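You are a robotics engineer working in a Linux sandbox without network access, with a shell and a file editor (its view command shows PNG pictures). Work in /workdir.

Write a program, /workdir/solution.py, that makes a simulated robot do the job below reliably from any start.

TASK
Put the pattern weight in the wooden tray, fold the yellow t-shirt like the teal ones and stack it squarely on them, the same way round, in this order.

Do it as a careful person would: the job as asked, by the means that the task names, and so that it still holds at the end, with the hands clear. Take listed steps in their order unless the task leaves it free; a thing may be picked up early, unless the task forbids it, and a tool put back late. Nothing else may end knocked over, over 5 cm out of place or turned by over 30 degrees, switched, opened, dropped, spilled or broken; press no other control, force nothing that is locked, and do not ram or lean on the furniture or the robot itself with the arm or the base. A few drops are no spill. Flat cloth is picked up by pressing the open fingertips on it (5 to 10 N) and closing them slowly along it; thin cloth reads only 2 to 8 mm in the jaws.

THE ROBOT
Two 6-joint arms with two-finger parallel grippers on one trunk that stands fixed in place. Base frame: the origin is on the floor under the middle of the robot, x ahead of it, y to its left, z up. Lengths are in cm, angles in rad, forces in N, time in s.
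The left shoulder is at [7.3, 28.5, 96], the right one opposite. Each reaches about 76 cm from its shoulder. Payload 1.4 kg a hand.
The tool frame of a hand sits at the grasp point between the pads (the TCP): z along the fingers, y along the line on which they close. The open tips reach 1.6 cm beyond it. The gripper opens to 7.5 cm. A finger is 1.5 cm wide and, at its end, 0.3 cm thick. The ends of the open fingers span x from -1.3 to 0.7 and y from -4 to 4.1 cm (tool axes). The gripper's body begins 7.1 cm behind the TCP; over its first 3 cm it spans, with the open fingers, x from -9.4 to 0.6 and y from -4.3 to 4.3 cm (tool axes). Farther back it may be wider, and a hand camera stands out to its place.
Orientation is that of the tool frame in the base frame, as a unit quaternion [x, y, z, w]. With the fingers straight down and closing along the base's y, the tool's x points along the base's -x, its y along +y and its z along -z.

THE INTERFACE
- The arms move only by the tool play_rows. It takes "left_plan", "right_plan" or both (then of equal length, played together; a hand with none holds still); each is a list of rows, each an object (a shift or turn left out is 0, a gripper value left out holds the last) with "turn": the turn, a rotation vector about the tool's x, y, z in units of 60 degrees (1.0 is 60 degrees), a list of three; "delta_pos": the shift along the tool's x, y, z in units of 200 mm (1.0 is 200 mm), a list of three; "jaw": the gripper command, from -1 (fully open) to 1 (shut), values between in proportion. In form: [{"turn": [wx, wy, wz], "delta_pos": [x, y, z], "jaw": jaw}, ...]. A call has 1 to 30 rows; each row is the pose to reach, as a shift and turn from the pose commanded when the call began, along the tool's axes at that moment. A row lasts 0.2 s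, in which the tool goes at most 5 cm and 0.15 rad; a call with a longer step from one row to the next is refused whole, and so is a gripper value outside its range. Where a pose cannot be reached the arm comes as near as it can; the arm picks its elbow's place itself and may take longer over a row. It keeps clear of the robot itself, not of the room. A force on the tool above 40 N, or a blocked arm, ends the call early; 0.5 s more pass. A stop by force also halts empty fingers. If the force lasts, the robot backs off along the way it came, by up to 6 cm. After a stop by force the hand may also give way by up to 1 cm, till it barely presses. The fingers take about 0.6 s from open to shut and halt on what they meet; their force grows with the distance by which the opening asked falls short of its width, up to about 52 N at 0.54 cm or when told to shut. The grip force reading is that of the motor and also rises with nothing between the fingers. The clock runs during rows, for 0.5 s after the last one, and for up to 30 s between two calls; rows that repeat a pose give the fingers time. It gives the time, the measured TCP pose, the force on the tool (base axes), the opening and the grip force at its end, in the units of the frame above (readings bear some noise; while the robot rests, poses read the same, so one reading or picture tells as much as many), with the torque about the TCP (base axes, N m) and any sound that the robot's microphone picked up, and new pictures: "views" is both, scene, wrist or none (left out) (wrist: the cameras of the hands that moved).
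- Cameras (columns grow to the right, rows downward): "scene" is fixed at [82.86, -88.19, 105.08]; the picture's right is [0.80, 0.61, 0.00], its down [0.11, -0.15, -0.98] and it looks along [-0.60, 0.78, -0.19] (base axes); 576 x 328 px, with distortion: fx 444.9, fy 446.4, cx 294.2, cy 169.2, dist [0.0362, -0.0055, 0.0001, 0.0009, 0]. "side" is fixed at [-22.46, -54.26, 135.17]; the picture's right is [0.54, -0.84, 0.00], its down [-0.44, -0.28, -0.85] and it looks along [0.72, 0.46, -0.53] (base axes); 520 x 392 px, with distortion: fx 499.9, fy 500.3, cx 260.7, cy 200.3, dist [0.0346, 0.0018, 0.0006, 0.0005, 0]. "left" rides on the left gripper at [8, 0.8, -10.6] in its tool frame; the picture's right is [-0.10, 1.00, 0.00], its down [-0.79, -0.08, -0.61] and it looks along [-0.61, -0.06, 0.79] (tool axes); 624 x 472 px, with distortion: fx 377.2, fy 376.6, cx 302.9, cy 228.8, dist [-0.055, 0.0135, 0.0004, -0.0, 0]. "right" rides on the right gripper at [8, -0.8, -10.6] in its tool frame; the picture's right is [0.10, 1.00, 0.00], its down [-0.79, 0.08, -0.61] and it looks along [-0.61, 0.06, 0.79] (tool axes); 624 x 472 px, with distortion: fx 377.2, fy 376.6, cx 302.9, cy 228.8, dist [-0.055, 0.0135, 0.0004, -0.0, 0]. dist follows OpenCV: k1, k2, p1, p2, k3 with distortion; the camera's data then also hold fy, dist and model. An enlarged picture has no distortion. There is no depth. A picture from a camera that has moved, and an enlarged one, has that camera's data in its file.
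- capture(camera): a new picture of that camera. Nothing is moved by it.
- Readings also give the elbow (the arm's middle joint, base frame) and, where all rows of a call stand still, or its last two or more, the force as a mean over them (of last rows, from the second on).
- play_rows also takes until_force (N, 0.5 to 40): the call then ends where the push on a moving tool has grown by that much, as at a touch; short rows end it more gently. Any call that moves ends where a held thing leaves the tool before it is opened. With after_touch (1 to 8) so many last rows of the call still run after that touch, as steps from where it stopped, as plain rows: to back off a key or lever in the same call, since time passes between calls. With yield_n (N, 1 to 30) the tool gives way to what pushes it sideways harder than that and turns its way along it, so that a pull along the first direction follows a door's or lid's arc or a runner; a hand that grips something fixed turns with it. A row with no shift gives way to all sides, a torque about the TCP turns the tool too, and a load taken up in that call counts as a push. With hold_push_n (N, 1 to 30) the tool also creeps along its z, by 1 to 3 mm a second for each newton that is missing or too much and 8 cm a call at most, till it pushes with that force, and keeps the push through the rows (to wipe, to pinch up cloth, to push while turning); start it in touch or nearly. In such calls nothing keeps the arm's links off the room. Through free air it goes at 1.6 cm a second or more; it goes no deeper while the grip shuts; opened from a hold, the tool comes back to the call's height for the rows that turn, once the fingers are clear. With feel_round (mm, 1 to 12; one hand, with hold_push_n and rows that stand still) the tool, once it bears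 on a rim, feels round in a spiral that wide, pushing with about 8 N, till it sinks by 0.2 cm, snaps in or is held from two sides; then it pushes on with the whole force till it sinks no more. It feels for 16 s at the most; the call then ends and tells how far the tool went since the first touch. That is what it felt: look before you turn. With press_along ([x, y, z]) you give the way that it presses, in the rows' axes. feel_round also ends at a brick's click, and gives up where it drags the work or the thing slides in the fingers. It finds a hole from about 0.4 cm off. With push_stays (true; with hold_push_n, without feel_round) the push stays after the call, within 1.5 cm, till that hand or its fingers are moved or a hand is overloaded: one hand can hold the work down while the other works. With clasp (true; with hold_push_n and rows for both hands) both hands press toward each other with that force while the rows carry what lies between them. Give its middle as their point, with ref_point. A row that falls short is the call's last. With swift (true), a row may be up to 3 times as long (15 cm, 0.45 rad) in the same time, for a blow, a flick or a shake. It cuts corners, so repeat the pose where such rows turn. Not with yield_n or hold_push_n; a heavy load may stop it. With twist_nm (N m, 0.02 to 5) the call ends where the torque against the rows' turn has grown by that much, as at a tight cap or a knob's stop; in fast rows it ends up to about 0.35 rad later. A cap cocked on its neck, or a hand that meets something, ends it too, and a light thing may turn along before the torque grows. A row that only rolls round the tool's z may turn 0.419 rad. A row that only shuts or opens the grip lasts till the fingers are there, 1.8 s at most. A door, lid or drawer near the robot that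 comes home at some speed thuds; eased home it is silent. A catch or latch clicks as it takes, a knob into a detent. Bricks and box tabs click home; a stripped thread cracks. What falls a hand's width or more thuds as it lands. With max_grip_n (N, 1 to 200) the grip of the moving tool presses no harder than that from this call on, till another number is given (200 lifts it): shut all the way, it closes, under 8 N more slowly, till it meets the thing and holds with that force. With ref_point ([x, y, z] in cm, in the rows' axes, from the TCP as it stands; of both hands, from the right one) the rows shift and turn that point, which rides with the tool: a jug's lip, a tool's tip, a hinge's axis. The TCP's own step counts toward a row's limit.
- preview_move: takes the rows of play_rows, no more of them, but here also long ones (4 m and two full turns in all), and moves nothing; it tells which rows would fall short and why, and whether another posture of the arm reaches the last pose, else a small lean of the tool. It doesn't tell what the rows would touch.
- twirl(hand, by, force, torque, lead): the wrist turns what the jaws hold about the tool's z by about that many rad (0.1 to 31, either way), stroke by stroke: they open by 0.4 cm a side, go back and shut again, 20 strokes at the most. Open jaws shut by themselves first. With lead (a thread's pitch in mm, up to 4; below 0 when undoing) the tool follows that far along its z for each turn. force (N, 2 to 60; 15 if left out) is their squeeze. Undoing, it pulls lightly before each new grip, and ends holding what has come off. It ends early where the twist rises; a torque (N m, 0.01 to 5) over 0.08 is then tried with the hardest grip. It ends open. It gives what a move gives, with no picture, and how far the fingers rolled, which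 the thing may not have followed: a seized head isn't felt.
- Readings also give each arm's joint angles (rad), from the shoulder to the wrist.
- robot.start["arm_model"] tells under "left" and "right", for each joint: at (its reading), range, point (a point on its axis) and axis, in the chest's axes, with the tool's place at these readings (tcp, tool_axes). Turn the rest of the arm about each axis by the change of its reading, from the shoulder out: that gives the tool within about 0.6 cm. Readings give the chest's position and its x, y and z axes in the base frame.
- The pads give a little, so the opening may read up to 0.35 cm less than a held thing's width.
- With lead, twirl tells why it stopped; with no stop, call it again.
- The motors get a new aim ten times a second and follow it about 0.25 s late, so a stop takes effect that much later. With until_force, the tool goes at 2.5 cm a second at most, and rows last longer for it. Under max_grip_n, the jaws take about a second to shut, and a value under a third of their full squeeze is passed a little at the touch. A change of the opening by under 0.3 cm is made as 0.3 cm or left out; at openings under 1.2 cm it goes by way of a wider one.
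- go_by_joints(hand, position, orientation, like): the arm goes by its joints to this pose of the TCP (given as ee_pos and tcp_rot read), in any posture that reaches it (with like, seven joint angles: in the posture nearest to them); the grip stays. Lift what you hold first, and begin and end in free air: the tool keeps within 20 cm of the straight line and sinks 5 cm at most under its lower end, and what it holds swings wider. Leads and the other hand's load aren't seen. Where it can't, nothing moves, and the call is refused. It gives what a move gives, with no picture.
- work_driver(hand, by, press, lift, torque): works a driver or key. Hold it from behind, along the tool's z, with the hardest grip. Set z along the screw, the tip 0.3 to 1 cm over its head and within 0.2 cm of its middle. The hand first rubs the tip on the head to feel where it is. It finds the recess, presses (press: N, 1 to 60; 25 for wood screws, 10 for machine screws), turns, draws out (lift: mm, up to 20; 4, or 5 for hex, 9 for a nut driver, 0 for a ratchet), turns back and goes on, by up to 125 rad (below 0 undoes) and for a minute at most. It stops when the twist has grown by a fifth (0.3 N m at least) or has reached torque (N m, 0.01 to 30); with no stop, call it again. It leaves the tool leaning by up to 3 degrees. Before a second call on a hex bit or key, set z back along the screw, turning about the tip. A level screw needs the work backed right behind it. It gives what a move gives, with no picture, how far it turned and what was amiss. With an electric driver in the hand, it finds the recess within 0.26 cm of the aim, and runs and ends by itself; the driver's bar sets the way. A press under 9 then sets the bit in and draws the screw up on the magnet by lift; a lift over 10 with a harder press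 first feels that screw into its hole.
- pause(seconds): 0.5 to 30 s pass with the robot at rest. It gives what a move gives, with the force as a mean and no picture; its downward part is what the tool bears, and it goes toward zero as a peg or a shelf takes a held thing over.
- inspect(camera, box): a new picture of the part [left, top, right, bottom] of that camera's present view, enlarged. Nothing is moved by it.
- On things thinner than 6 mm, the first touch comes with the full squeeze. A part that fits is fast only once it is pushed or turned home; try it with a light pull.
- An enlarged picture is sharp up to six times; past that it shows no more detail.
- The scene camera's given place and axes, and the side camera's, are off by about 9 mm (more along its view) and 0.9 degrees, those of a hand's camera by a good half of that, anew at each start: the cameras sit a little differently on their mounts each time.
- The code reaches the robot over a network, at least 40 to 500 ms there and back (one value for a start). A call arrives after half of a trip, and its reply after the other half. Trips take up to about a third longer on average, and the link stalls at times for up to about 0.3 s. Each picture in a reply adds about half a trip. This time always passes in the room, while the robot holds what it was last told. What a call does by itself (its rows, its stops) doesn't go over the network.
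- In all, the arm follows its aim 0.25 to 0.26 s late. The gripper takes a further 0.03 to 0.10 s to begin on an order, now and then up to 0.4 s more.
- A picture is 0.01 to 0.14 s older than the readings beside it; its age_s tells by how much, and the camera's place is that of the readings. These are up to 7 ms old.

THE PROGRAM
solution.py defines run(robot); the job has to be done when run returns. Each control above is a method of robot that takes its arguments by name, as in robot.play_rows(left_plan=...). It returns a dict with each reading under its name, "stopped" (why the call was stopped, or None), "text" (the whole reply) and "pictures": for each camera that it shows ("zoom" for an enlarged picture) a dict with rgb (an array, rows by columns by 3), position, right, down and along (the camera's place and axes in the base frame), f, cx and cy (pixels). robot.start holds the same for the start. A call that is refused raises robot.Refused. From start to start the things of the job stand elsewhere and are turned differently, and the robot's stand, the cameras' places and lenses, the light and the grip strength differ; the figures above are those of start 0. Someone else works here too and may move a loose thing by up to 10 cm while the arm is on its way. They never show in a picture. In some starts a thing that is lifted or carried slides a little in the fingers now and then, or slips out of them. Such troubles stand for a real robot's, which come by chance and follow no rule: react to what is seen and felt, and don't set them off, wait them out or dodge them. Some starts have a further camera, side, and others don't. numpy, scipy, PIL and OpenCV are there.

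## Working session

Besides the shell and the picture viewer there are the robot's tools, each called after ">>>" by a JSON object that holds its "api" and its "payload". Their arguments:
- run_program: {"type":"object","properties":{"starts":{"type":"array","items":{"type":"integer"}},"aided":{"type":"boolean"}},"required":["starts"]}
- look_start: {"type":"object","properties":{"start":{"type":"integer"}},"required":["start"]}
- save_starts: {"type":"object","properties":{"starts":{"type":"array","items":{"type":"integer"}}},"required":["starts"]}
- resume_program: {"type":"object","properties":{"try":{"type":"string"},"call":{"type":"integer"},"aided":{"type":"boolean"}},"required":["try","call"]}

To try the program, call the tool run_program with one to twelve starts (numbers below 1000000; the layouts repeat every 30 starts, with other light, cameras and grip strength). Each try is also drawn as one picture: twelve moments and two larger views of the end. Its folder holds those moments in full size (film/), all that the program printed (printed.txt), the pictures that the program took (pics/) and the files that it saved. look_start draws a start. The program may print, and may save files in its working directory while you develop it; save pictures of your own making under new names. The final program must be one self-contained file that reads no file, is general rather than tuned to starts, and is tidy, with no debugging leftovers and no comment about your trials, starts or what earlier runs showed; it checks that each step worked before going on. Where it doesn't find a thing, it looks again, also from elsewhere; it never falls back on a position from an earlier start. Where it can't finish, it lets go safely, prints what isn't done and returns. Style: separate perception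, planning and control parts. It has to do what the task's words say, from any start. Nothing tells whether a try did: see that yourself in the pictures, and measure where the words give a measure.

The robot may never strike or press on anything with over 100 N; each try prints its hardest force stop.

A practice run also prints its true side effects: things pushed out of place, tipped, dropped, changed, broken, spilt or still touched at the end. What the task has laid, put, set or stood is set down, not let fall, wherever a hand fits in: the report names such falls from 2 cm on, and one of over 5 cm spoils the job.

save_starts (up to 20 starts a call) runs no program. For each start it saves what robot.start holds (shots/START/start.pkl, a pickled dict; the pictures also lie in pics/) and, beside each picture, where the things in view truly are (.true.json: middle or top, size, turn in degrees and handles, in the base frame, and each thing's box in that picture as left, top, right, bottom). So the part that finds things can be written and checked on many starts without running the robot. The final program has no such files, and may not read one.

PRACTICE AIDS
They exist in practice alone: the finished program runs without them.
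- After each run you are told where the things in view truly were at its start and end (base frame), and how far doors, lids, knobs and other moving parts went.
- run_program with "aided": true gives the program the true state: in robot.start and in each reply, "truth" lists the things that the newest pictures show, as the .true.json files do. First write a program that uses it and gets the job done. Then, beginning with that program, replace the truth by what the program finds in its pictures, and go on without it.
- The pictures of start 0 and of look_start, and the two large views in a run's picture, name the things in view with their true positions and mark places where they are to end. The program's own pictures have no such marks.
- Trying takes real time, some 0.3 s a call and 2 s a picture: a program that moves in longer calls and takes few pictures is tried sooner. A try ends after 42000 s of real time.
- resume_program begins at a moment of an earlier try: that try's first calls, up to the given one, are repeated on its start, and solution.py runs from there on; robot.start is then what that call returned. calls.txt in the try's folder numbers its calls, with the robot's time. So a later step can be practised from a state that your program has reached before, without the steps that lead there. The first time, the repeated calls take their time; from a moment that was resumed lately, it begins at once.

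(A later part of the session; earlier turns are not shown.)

View /workdir/tmp/m_left.png

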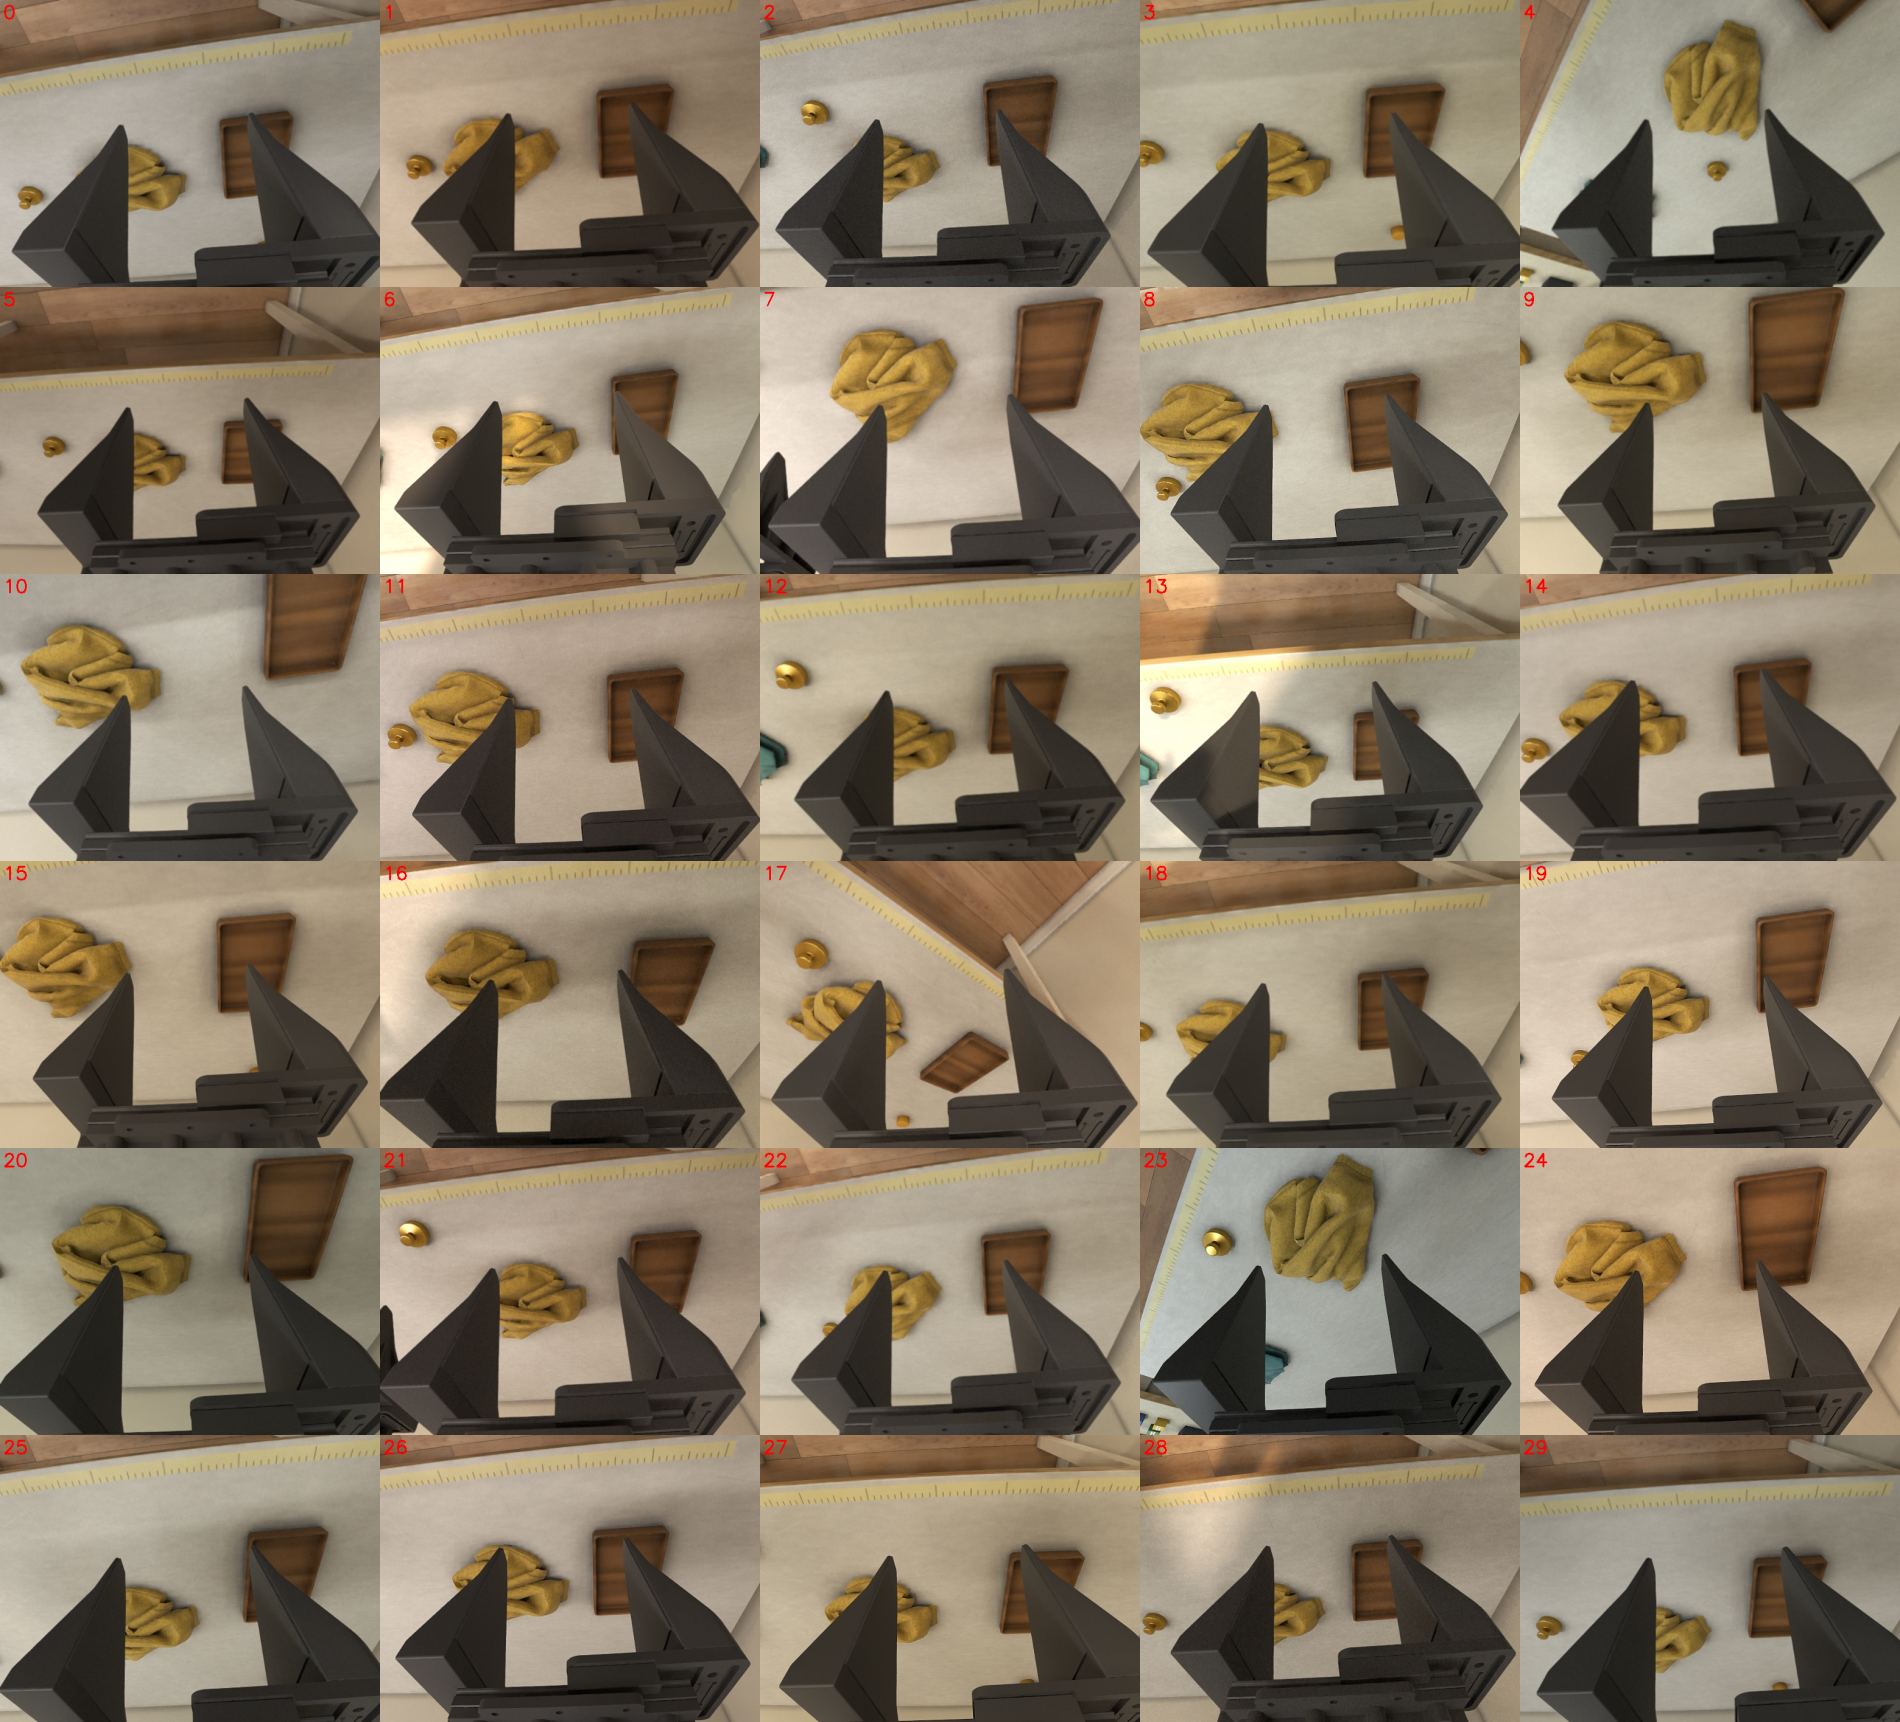

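View /workdir/tmp/m_scene.png

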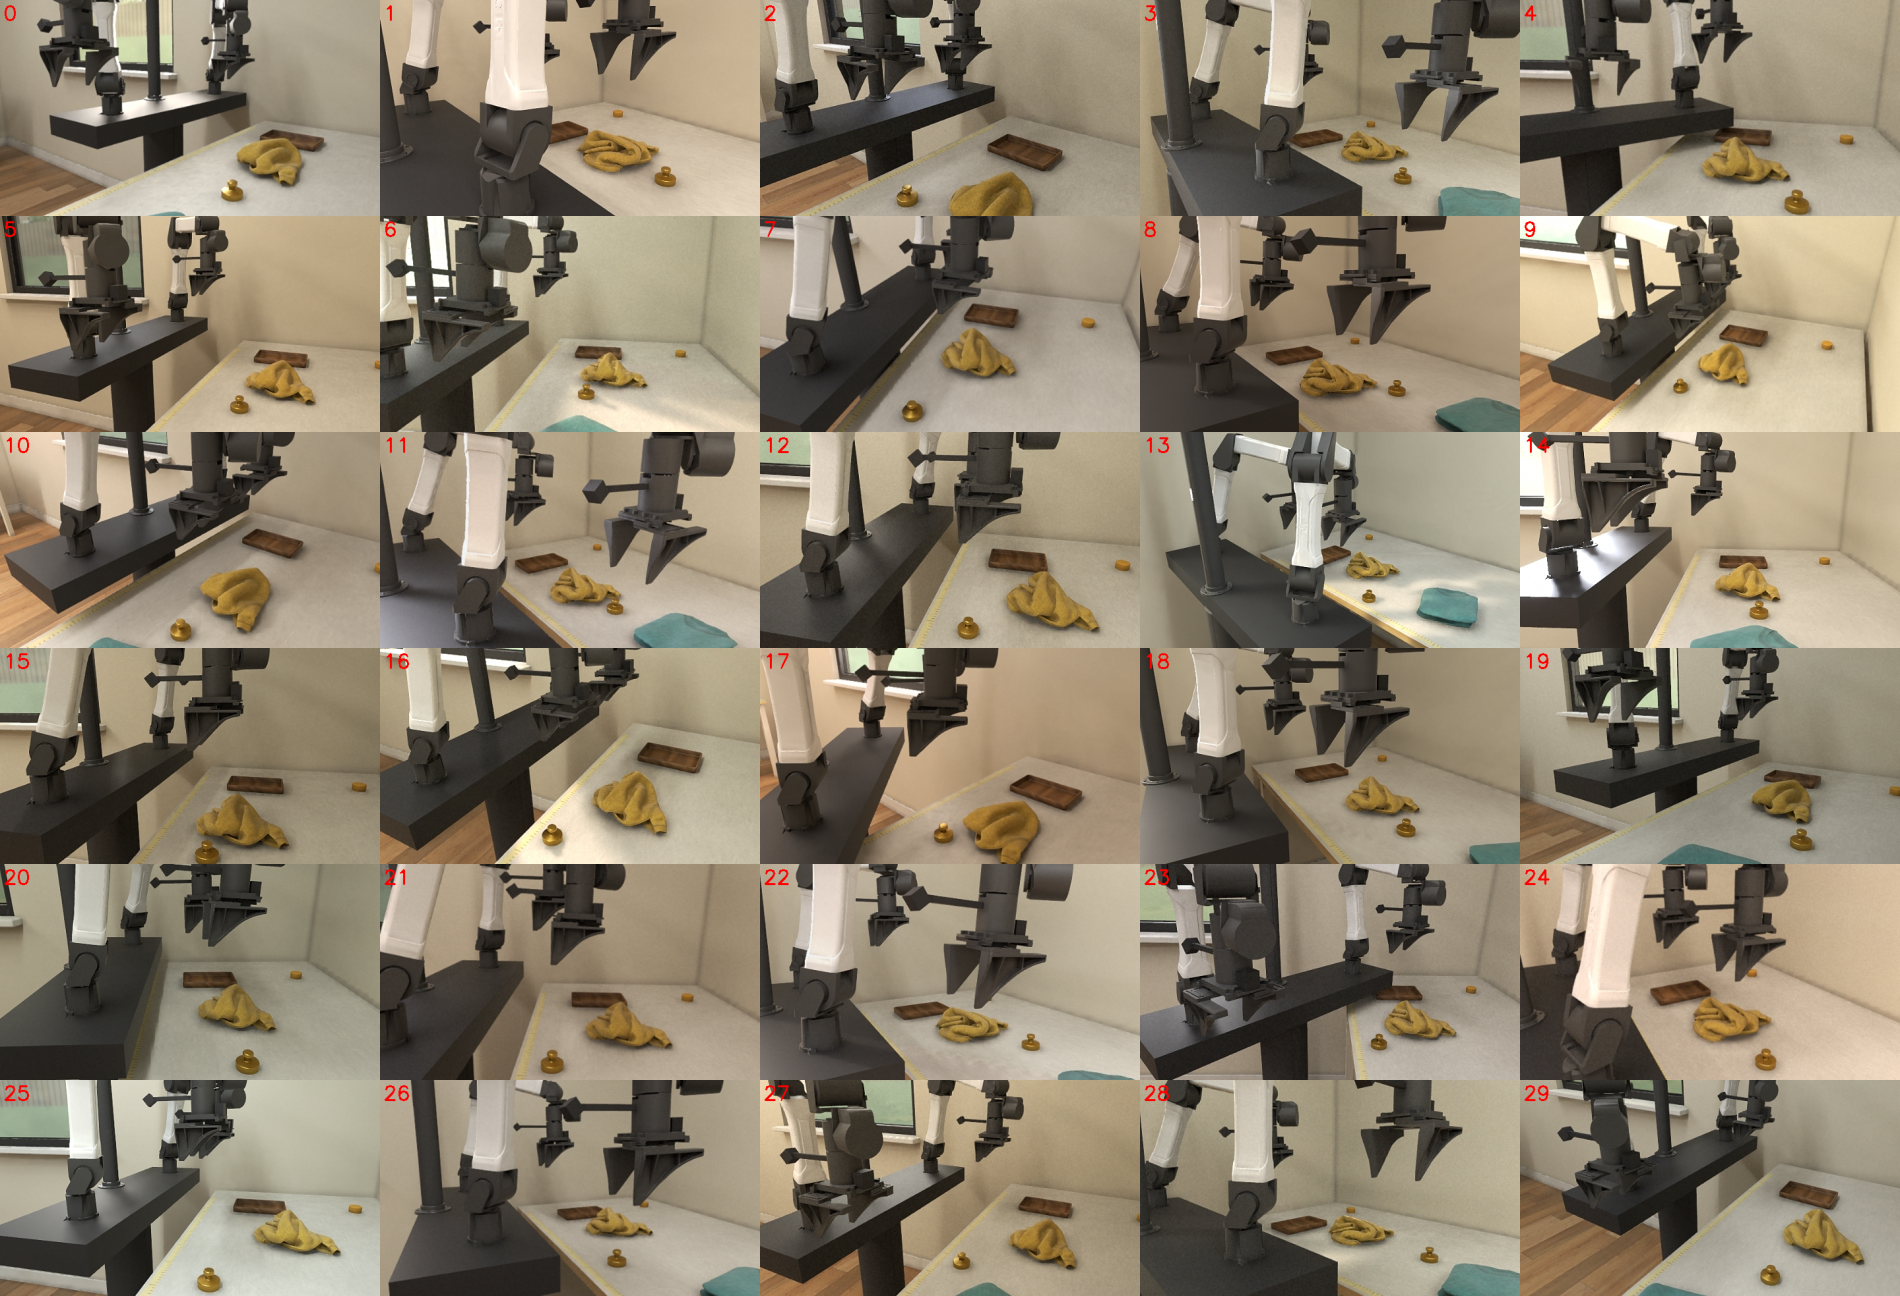

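View /workdir/tmp/m_right.png

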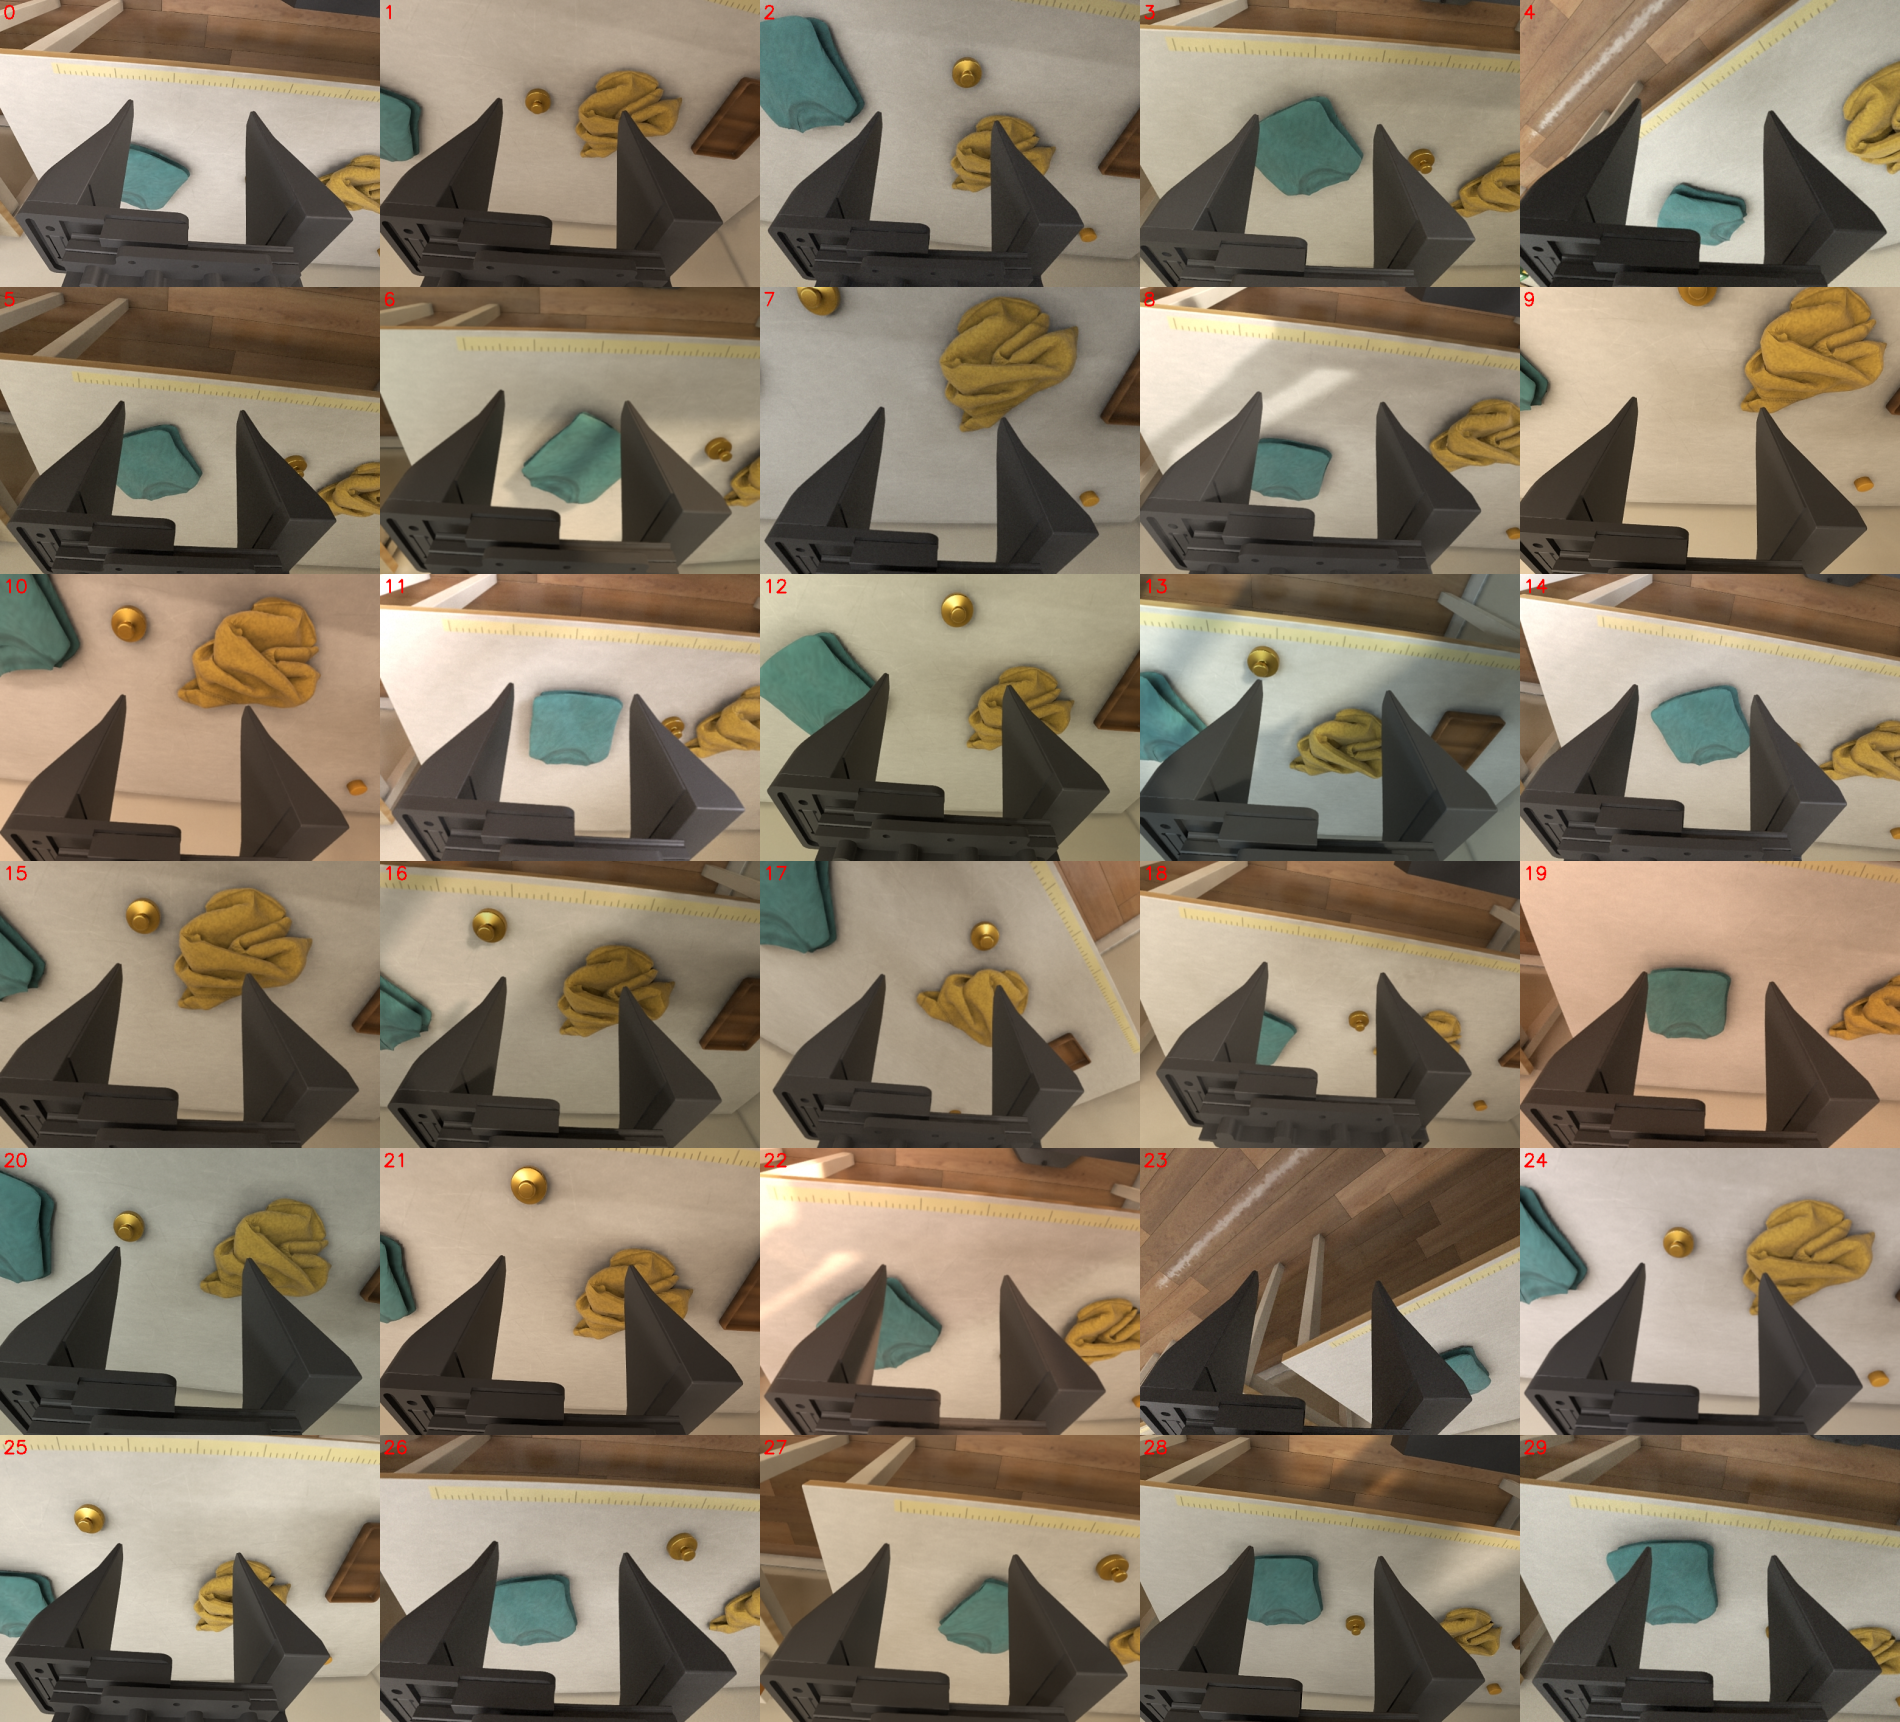

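```bash
cd /workdir; mkdir -p dev; cat > dev/kin0.py <<'E'
import pickle,numpy as np
from scipy.spatial.transform import Rotation as Rot
np.set_printoptions(precision=3,suppress=True,linewidth=150)
d=pickle.load(open('shots/0/start.pkl','rb'))
def fk(m,q):
    R=np.eye(3);t=np.zeros(3);pts=[];axs=[]
    for a,p,q0,qi in zip(m['axis'],m['point'],m['at'],q):
        a=np.array(a);p=np.array(p)
        pts.append(R@p+t);axs.append(R@a)
        Rj=Rot.from_rotvec(a*(qi-q0)).as_matrix()
        t=t+R@(p-Rj@p);R=R@Rj
    return R@np.array(m['tcp'])+t,R@np.array(m['tool_axes']).T,np.array(pts),np.array(axs)
for s in [0,1,5]:
  d=pickle.load(open(f'shots/{s}/start.pkl','rb'))
  for h in ['left','right']:
    m=d['arm_model'][h]
    p,R,pts,axs=fk(m,[0,0,0,np.pi/2,0,np.pi/2,0])
    print(h,p);print(R);print(np.hstack([pts,axs]))
E
python3 dev/kin0.py
cat > dev/ortho.py <<'E'
import pickle,numpy as np,cv2,json,sys
def project(pic,P):
    d=P-pic['position']
    x=d@pic['right'];y=d@pic['down'];z=d@pic['along']
    z=np.maximum(z,1e-3);x=x/z;y=y/z
    k=pic.get('dist',np.zeros(5));r2=x*x+y*y
    g=1+k[0]*r2+k[1]*r2*r2
    xd=x*g+2*k[2]*x*y+k[3]*(r2+2*x*x);yd=y*g+k[2]*(r2+2*y*y)+2*k[3]*x*y
    return np.stack([pic['cx']+pic['f']*xd,pic['cy']+pic.get('fy',pic['f'])*yd],-1)
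def ortho(pic,z=74,xr=(0,110),yr=(-100,70),s=3):
    X,Y=np.meshgrid(np.arange(xr[1],xr[0],-1/s),np.arange(yr[1],yr[0],-1/s),indexing='ij')
    uv=project(pic,np.stack([X,Y,X*0+z],-1)).astype(np.float32)
    return cv2.remap(pic['rgb'],uv[...,0],uv[...,1],cv2.INTER_LINEAR)
if __name__=='__main__':
    rows=[]
    for s in [0,9,27,4,17]:
        d=pickle.load(open(f'shots/{s}/start.pkl','rb'))
        r=[]
        for c in ['left','right','scene']:
            o=ortho(d['pictures'][c]).copy()
            for x in range(0,111,10): cv2.line(o,(0,(110-x)*3),(510,(110-x)*3),(255,0,0) if x%50==0 else (0,90,200),1)
            for y in range(-100,71,10): cv2.line(o,((70-y)*3,0),((70-y)*3,330),(255,0,0) if y%50==0 else (0,90,200),1)
            r.append(o)
        rows.append(np.hstack(r))
    cv2.imwrite('tmp/o.png',np.vstack(rows)[:,:,::-1])
E
python3 dev/ortho.py
```

```text
left [56.533 30.    28.019]
[[ 0.  0.  1.]
 [ 0.  1. -0.]
 [-1.  0.  0.]]
[[ 6.    30.    -4.09   0.     0.    -1.   ]
 [ 7.997 29.997  0.     0.     1.     0.   ]
 [ 7.997 29.997  0.     0.     0.     0.   ]
 [ 8.006 29.998 26.404  0.     1.    -0.   ]
 [32.496 29.993 32.406  0.     1.     0.   ]
 [39.901 29.994 36.36  -0.     0.     1.   ]
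 [43.426 29.993 32.412 -1.     0.    -0.   ]]
right [ 56.534 -29.995  28.   ]
[[ 0. -0.  1.]
 [-0.  1.  0.]
 [-1. -0.  0.]]
[[  6.    -30.     -4.09    0.      0.      1.   ]
 [  7.994 -29.997  -0.      0.      1.      0.   ]
 [  7.994 -29.997  -0.      0.      0.      0.   ]
 [  7.998 -29.991  26.404   0.      1.     -0.   ]
 [ 32.502 -29.999  32.408   0.      1.     -0.   ]
 [ 39.908 -30.001  36.35    0.     -0.     -1.   ]
 [ 43.432 -29.998  32.406   1.      0.      0.   ]]
left [56.534 29.994 27.998]
[[-0.  0.  1.]
 [-0.  1. -0.]
 [-1. -0. -0.]]
[[ 6.    30.    -4.09   0.     0.    -1.   ]
 [ 8.003 29.995  0.     0.     1.     0.   ]
 [ 8.003 29.995  0.     0.     0.     0.   ]
 [ 7.997 29.999 26.397  0.     1.    -0.   ]
 [32.504 29.999 32.401  0.     1.    -0.   ]
 [39.906 30.004 36.349  0.    -0.     1.   ]
 [43.435 30.    32.394 -1.     0.     0.   ]]
right [ 56.534 -30.005  27.991]
[[-0.  0.  1.]
 [ 0.  1. -0.]
 [-1.  0. -0.]]
[[  6.    -30.     -4.09    0.      0.      1.   ]
 [  8.004 -30.      0.      0.      1.      0.   ]
 [  8.004 -30.      0.      0.      0.      0.   ]
 [  7.996 -29.999  26.395   0.      1.      0.   ]
 [ 32.506 -30.     32.395   0.      1.      0.   ]
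 [ 39.907 -30.001  36.341  -0.      0.     -1.   ]
 [ 43.436 -29.998  32.385   1.     -0.     -0.   ]]
left [56.537 30.002 28.001]
[[ 0. -0.  1.]
 [ 0.  1.  0.]
 [-1. -0.  0.]]
[[ 6.    30.    -4.09   0.     0.    -1.   ]
 [ 7.996 29.996  0.     0.     1.     0.   ]
 [ 7.996 29.996  0.     0.     0.     0.   ]
 [ 7.999 29.997 26.402  0.     1.     0.   ]
 [32.504 29.998 32.398  0.     1.    -0.   ]
 [39.897 29.999 36.341 -0.     0.     1.   ]
 [43.435 29.997 32.395 -1.    -0.    -0.   ]]
right [ 56.532 -30.003  27.994]
[[-0.  0.  1.]
 [ 0.  1.  0.]
 [-1.  0. -0.]]
[[  6.    -30.     -4.09    0.      0.      1.   ]
 [  8.004 -29.999   0.     -0.      1.      0.   ]
 [  8.004 -29.999   0.      0.      0.      0.   ]
 [  7.997 -29.995  26.395  -0.      1.     -0.   ]
 [ 32.501 -29.989  32.4    -0.      1.     -0.   ]
 [ 39.901 -29.996  36.347  -0.     -0.     -1.   ]
 [ 43.431 -29.996  32.393   1.      0.     -0.   ]]
```

View /workdir/tmp/o.png

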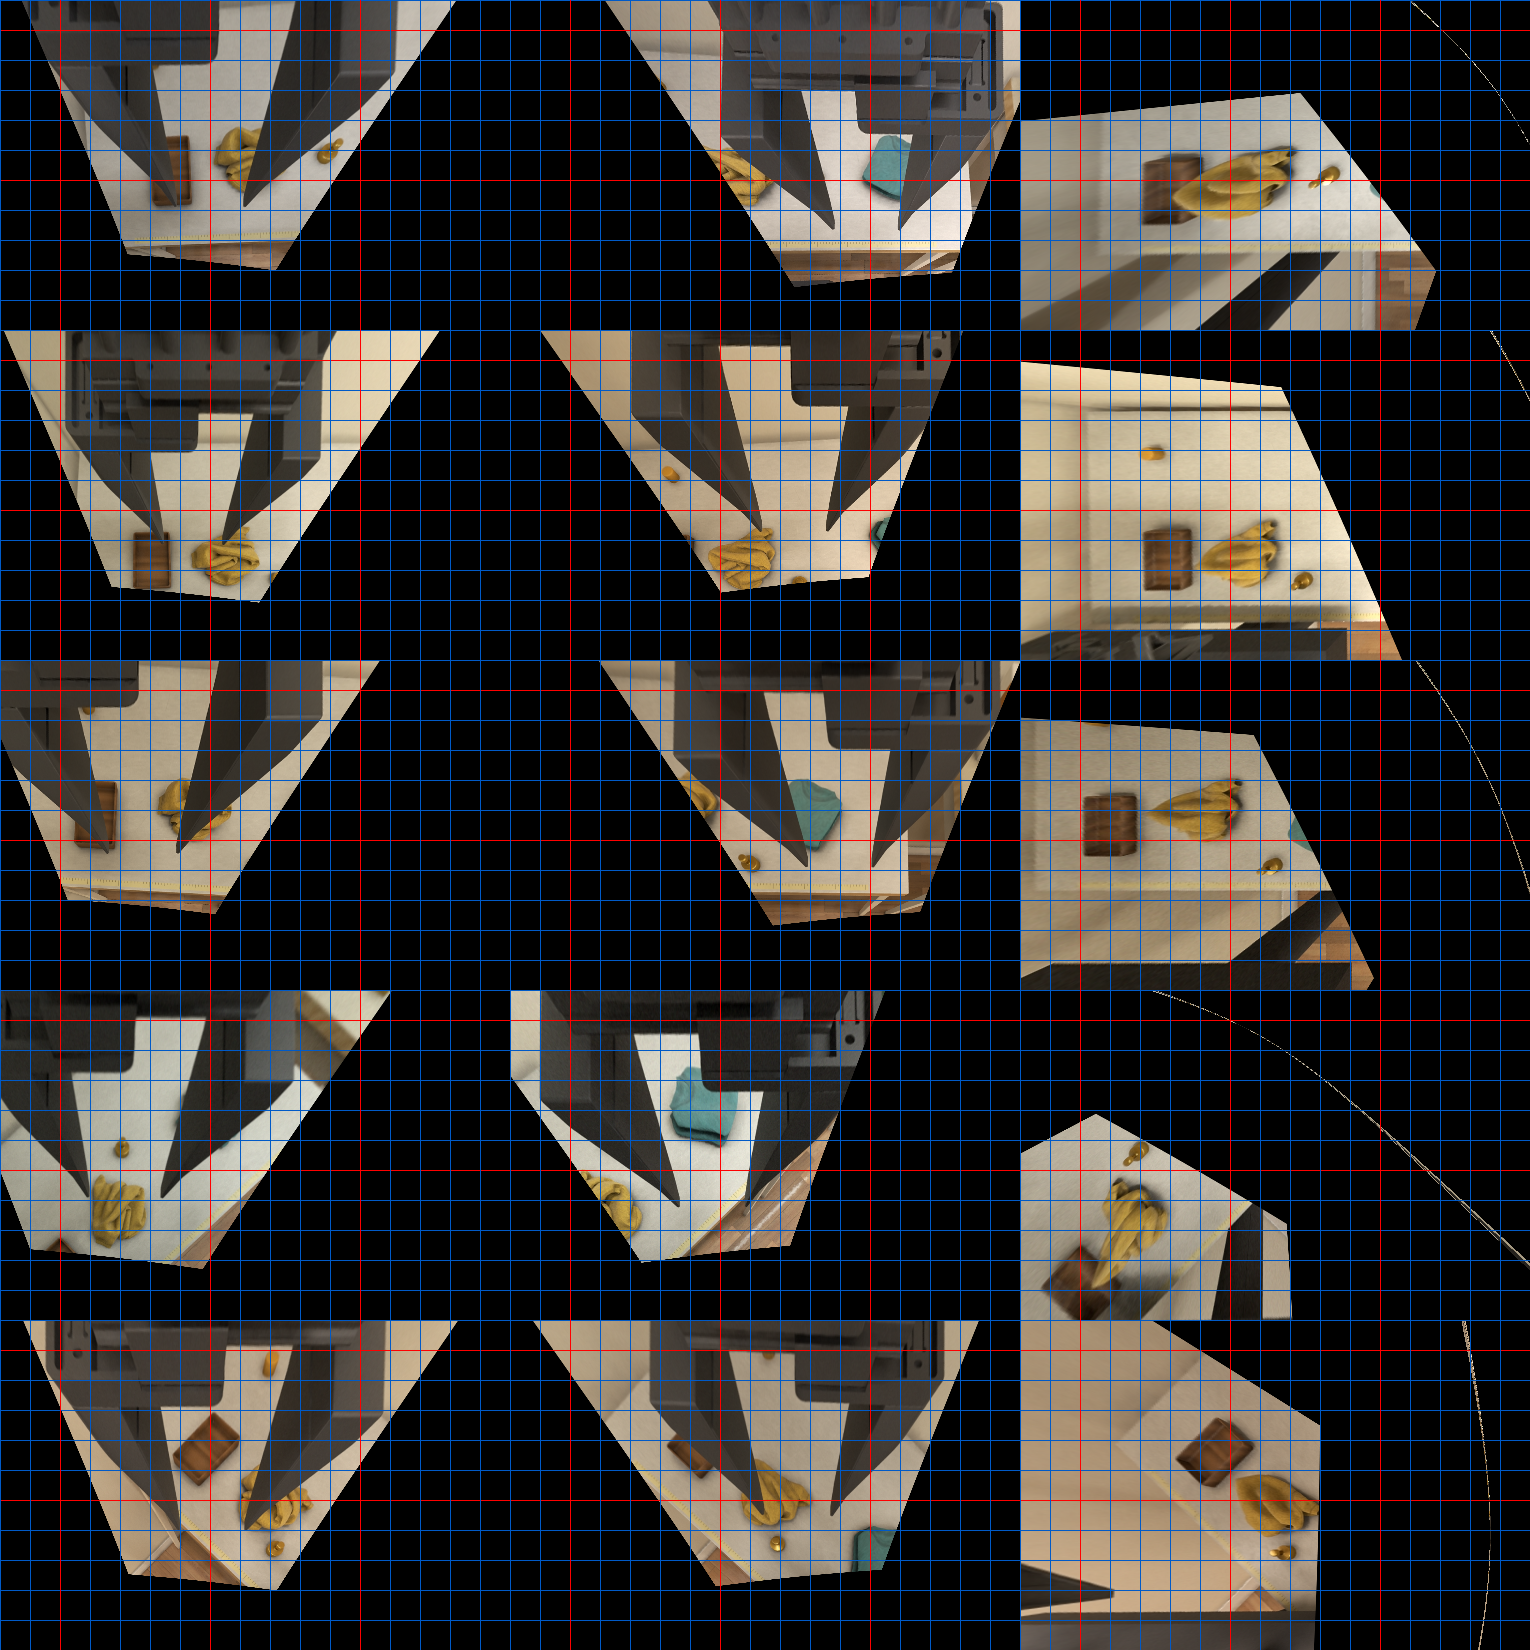

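```bash
cd /workdir; cat > dev/base.py <<'E'
import math, time, pickle, json
import numpy as np, cv2
from scipy.spatial.transform import Rotation as Rot
np.set_printoptions(precision=2, suppress=True, linewidth=160)
SIDE = {'left': 1.0, 'right': -1.0}
R_DOWN = np.diag([-1.0, 1.0, -1.0])
R_ZERO = np.array([[0, 0, 1.0], [0, 1, 0], [-1, 0, 0]])
def rx(a): c, s = math.cos(a), math.sin(a); return np.array([[1, 0, 0], [0, c, -s], [0, s, c]])
def ry(a): c, s = math.cos(a), math.sin(a); return np.array([[c, 0, s], [0, 1, 0], [-s, 0, c]])
def rz(a): c, s = math.cos(a), math.sin(a); return np.array([[c, -s, 0], [s, c, 0], [0, 0, 1]])
def tool(yaw, tilt=0.0, lean=0.0): return rz(yaw) @ ry(-tilt) @ R_DOWN @ rx(lean)
LO = np.array([-2.58, -1.535, 0.035, -1.535, -1.535, -2.059]); HI = np.array([2.58, 2.059, 3.054, 1.535, 1.535, 2.059])
FORE = math.hypot(24.5, 6.0); FORE_A = math.atan2(6.0, 24.5)
def ik(hand, p, R):
    w = np.asarray(p, float) - 16.63 * R[:, 2] - 4.4 * R[:, 0] - (6.0, 30.0 * SIDE[hand], 96.0)
    az = math.atan2(w[1], w[0])
    M = rz(-az) @ R @ R_ZERO.T
    psi = math.asin(max(-1, min(1, M[1, 0]))); phi = math.atan2(-M[2, 0], M[0, 0]); rho = math.atan2(-M[1, 2], M[1, 1])
    r = math.hypot(w[0], w[1]) - 2.0 - 7.4 * math.cos(phi); h = w[2] + 7.4 * math.sin(phi)
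    d = math.hypot(r, h)
    c = (d * d - 26.4 ** 2 - FORE ** 2) / (2 * 26.4 * FORE)
    if abs(c) > 1: return None
    bend = math.acos(c)
    q2 = math.atan2(r, h) - math.atan2(FORE * math.sin(bend), 26.4 + FORE * math.cos(bend))
    q3 = bend + FORE_A
    return np.array([az, q2, q3, phi - q2 - q3 + math.pi / 2, psi, rho])
def margin(hand, p, R):
    q = ik(hand, p, R)
    if q is None: return -1.0
    return min((q - LO).min(), (HI - q).min(), q[2] - FORE_A - 0.25)
def fk(hand, q):
    az, q2, q3, q4, psi, rho = q
    A = rz(az); s = np.array([6.0, 30.0 * SIDE[hand], 96.0]) + A @ (2.0, 0, 0)
    e = s + A @ ry(q2) @ (0, 0, 26.4)
    j4 = e + A @ ry(q2 + q3 - math.pi / 2) @ (24.5, 0, 6.0)
    B = A @ ry(q2 + q3 + q4 - math.pi / 2)
    w = j4 + B @ (7.4, 0, 0)
    R = B @ rz(psi) @ rx(rho) @ R_ZERO
    return w + 16.63 * R[:, 2] + 4.4 * R[:, 0], R, (s, e, j4, w)
def from_reading(hand, j):
    s = SIDE[hand]
    return np.array([-s * j[0], j[1], j[3], j[4], s * (j[5] - math.pi / 2), -s * j[6]])
def project(pic, P):
    d = np.asarray(P, float) - pic['position']
    x = d @ pic['right']; y = d @ pic['down']; z = d @ pic['along']
    z = np.maximum(z, 1e-3); x = x / z; y = y / z
    k = pic.get('dist', np.zeros(5)); r2 = x * x + y * y
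    g = 1 + k[0] * r2 + k[1] * r2 * r2
    xd = x * g + 2 * k[2] * x * y + k[3] * (r2 + 2 * x * x); yd = y * g + k[2] * (r2 + 2 * y * y) + 2 * k[3] * x * y
    return np.stack([pic['cx'] + pic['f'] * xd, pic['cy'] + pic.get('fy', pic['f']) * yd], -1)
class Arms:
    def __init__(self, robot):
        self.robot = robot; self.last = robot.start; self.log = []
        self.cmd = {h: self.meas(h) for h in SIDE}
        self.jaw = {h: -1.0 for h in SIDE}
    def meas(self, h):
        return np.array(self.last[h + '_ee_pos'], float), Rot.from_quat(self.last[h + '_tcp_rot']).as_matrix()
    def keep(self, r, tag=''):
        if 'left_ee_pos' in r: self.last = r
        self.log.append((tag, r)); return r
    def play(self, paths, tag='', **kw):
        """paths: hand -> list of (p, R, jaw)"""
        n = len(next(iter(paths.values())))
        for i0 in range(0, n, 30):
            args = {}
            for h, path in paths.items():
                p0, R0 = self.cmd[h]; rows = []
                for p, R, jaw in path[i0:i0 + 30]:
                    row = {'delta_pos': (R0.T @ (p - p0) / 20).tolist(), 'turn': (Rot.from_matrix(R0.T @ R).as_rotvec() / (math.pi / 3)).tolist()}
                    if jaw is not None: row['jaw'] = float(jaw)
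                    rows.append(row)
                args[h + '_plan'] = rows
            k = dict(kw)
            if i0 + 30 < n: k.pop('views', None)
            t = time.time()
            r = self.keep(self.robot.play_rows(**args, **k), tag)
            for h, path in paths.items():
                p, R, _ = path[min(n, i0 + 30) - 1]; self.cmd[h] = (np.array(p, float), R)
                pm, Rm = self.meas(h)
                print(f"{tag} t={r['time_s']} real={time.time()-t:.1f} {h} cmd {p} meas {pm} rot {np.degrees(Rot.from_matrix(R.T @ Rm).as_rotvec())} F {r[h+'_ft_force']} w {r[h+'_gripper_width']} g {r[h+'_grasp_force']} stop {r['stopped']}")
                if r['stopped'] or 'hold_push_n' in kw: self.cmd[h] = (pm, R)
            if r['stopped']: break
        return r
    def move(self, goals, tag='', step=4.5, turn=0.14, jaw=None, n=None, **kw):
        m = n or 1
        for h, (p, R) in goals.items():
            p0, R0 = self.cmd[h]
            m = max(m, math.ceil(np.linalg.norm(np.array(p) - p0) / step), math.ceil(Rot.from_matrix(R0.T @ R).magnitude() / turn))
        paths = {}
        for h, (p, R) in goals.items():
            p0, R0 = self.cmd[h]; v = Rot.from_matrix(R0.T @ R).as_rotvec()
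            paths[h] = [(p0 + (np.array(p) - p0) * (i + 1) / m, R0 @ Rot.from_rotvec(v * (i + 1) / m).as_matrix(), jaw) for i in range(m)]
        return self.play(paths, tag, **kw)
    def joints(self, goals, tag='', jaw=None, **kw):
        q0 = {h: ik(h, *self.cmd[h]) for h in goals}; q1 = {h: ik(h, *goals[h]) for h in goals}
        for m in range(1, 200):
            paths = {h: [fk(h, q0[h] + (q1[h] - q0[h]) * (i + 1) / m)[:2] + (jaw,) for i in range(m)] for h in goals}
            ok = True
            for h, path in paths.items():
                prev = self.cmd[h]
                for p, R, _ in path:
                    if np.linalg.norm(p - prev[0]) > 4.8 or Rot.from_matrix(prev[1].T @ R).magnitude() > 0.145: ok = False
                    prev = (p, R)
            if ok: break
        return self.play(paths, tag, **kw)
    def grip(self, hands, j0, j1, n, tag='grip', **kw):
        return self.play({h: [self.cmd[h] + (j0 + (j1 - j0) * (i + 1) / n,) for i in range(n)] for h in hands}, tag, **kw)
    def save(self, name='log.pkl'):
        pickle.dump([('start', dict(self.robot.start))] + [(t, dict(r)) for t, r in self.log], open(name, 'wb'))
def shirt(r):
    for t in r.get('truth', []) or []:
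        if 'yellow' in t['name']: return t
E
cat > dev/t0.py <<'E'
from base import *
d=pickle.load(open('../shots/0/start.pkl','rb'))
for h in SIDE:
    p=d[h+'_ee_pos'];R=Rot.from_quat(d[h+'_tcp_rot']).as_matrix()
    print(ik(h,p,R),from_reading(h,d[h+'_joint angles']))
# min tilt to reach table points, yaw = azimuth
for z in (76,90,105,120,135):
  print('z',z)
  for r in range(10,80,5):
    ts=[t for t in range(-40,121,2) if margin('left',(6+r,30,z),tool(0,math.radians(t)))>0.02]
    print('  r',r,(ts[0],ts[-1]) if ts else None,end='')
  print()
# highest straight down camera
CAMP=np.array([8,0.8,-10.6]);CA=np.array([-0.61,-0.06,0.79]);CD=np.array([-0.79,-0.08,-0.61]);CR=np.array([-0.1,1,0])
C=np.stack([CR,CD,CA],1);U,_,V=np.linalg.svd(C);C=U@V
for up in (0,10,20):
 for xy in [(40,0),(50,0),(30,0),(50,20),(50,-15)]:
  best=None
  for z in range(100,160,2):
    for yaw in range(-180,180,10):
        Rc=rz(math.radians(yaw))@np.array([[0,1,0],[1,0,0],[0,0,-1.]])@rx(math.radians(-up))
        R=Rc@C.T;p=np.array([*xy,z])-R@CAMP
        if margin('left',p,R)>0.03: best=(z,yaw,ik('left',p,R),p)
  print(up,xy,best)
E
cd dev; python3 t0.py
```

```text
[-0.84  0.43  1.33  1.38  0.01 -0.83] [-0.84  0.43  1.33  1.38  0.01 -0.83]
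[-0.81  0.07  1.7   1.37 -0.01 -0.8 ] [-0.81  0.07  1.7   1.37 -0.01 -0.8 ]
z 76
  r 10 (-40, 10)  r 15 (-40, 20)  r 20 (-40, 32)  r 25 (-40, 44)  r 30 (-40, 58)  r 35 (-30, 62)  r 40 (-20, 68)  r 45 (-8, 72)  r 50 (4, 78)  r 55 (16, 84)  r 60 (28, 92)  r 65 (40, 102)  r 70 (56, 112)  r 75 None
z 90
  r 10 (-40, 42)  r 15 (-40, 52)  r 20 (-38, 62)  r 25 (-30, 64)  r 30 (-22, 70)  r 35 (-16, 82)  r 40 (-8, 84)  r 45 (0, 88)  r 50 (12, 92)  r 55 (24, 96)  r 60 (34, 100)  r 65 (46, 108)  r 70 (58, 120)  r 75 (76, 116)
z 105
  r 10 (24, 50)  r 15 (12, 74)  r 20 (8, 84)  r 25 (6, 100)  r 30 (8, 102)  r 35 (10, 108)  r 40 (16, 108)  r 45 (22, 108)  r 50 (30, 110)  r 55 (40, 112)  r 60 (50, 116)  r 65 (60, 120)  r 70 (72, 120)  r 75 (90, 120)
z 120
  r 10 None  r 15 (50, 74)  r 20 (44, 120)  r 25 (40, 120)  r 30 (40, 120)  r 35 (40, 120)  r 40 (44, 120)  r 45 (50, 120)  r 50 (58, 120)  r 55 (64, 120)  r 60 (72, 120)  r 65 (82, 120)  r 70 (96, 120)  r 75 None
z 135
  r 10 None  r 15 None  r 20 (74, 120)  r 25 (72, 120)  r 30 (72, 120)  r 35 (74, 120)  r 40 (78, 120)  r 45 (82, 120)  r 50 (88, 120)  r 55 (94, 120)  r 60 (102, 120)  r 65 (116, 120)  r 70 None  r 75 None
0 (40, 0) (126, -170, array([-1.01,  0.47,  0.9 ,  1.48,  0.6 ,  1.95]), array([ 40.11,   0.03, 112.7 ]))
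0 (50, 0) (118, -160, array([-0.84,  0.81,  0.67,  1.38,  0.6 ,  1.94]), array([ 50.1 ,   0.05, 104.7 ]))
0 (30, 0) (126, -180, array([-1.24,  0.18,  1.3 ,  1.42,  0.62,  1.88]), array([ 30.11,   0.01, 112.7 ]))
0 (50, 20) (124, 110, array([ 0.07,  0.47,  0.99,  1.47, -0.63, -2.02]), array([ 50.05,  19.9 , 110.7 ]))
0 (50, -15) None
10 (40, 0) (120, -170, array([-1.01,  0.43,  1.11,  1.41,  0.45,  1.9 ]), array([ 37.83,  -0.38, 106.88]))
10 (50, 0) (114, -160, array([-0.84,  0.82,  0.72,  1.41,  0.45,  1.89]), array([ 47.93,  -0.75, 100.88]))
10 (30, 0) (122, -180, array([-1.25,  0.18,  1.36,  1.44,  0.46,  1.83]), array([ 27.8 ,   0.01, 108.88]))
10 (50, 20) (120, 110, array([ 0.07,  0.46,  1.06,  1.48, -0.46, -1.98]), array([ 49.25,  22.07, 106.88]))
10 (50, -15) None
20 (40, 0) (116, 80, array([-0.43,  0.49,  1.08,  1.49, -0.3 , -1.94]), array([ 40.78,   4.37, 103.46]))
20 (50, 0) (110, -160, array([-0.84,  0.84,  0.75,  1.44,  0.29,  1.87]), array([45.82, -1.51, 97.46]))
20 (30, 0) (120, 170, array([-1.21,  0.1 ,  1.43,  1.45,  0.27,  2.02]), array([ 25.63,   0.78, 107.46]))
20 (50, 20) (116, 110, array([ 0.07,  0.46,  1.12,  1.47, -0.3 , -1.96]), array([ 48.49,  24.18, 103.46]))
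20 (50, -15) None
```

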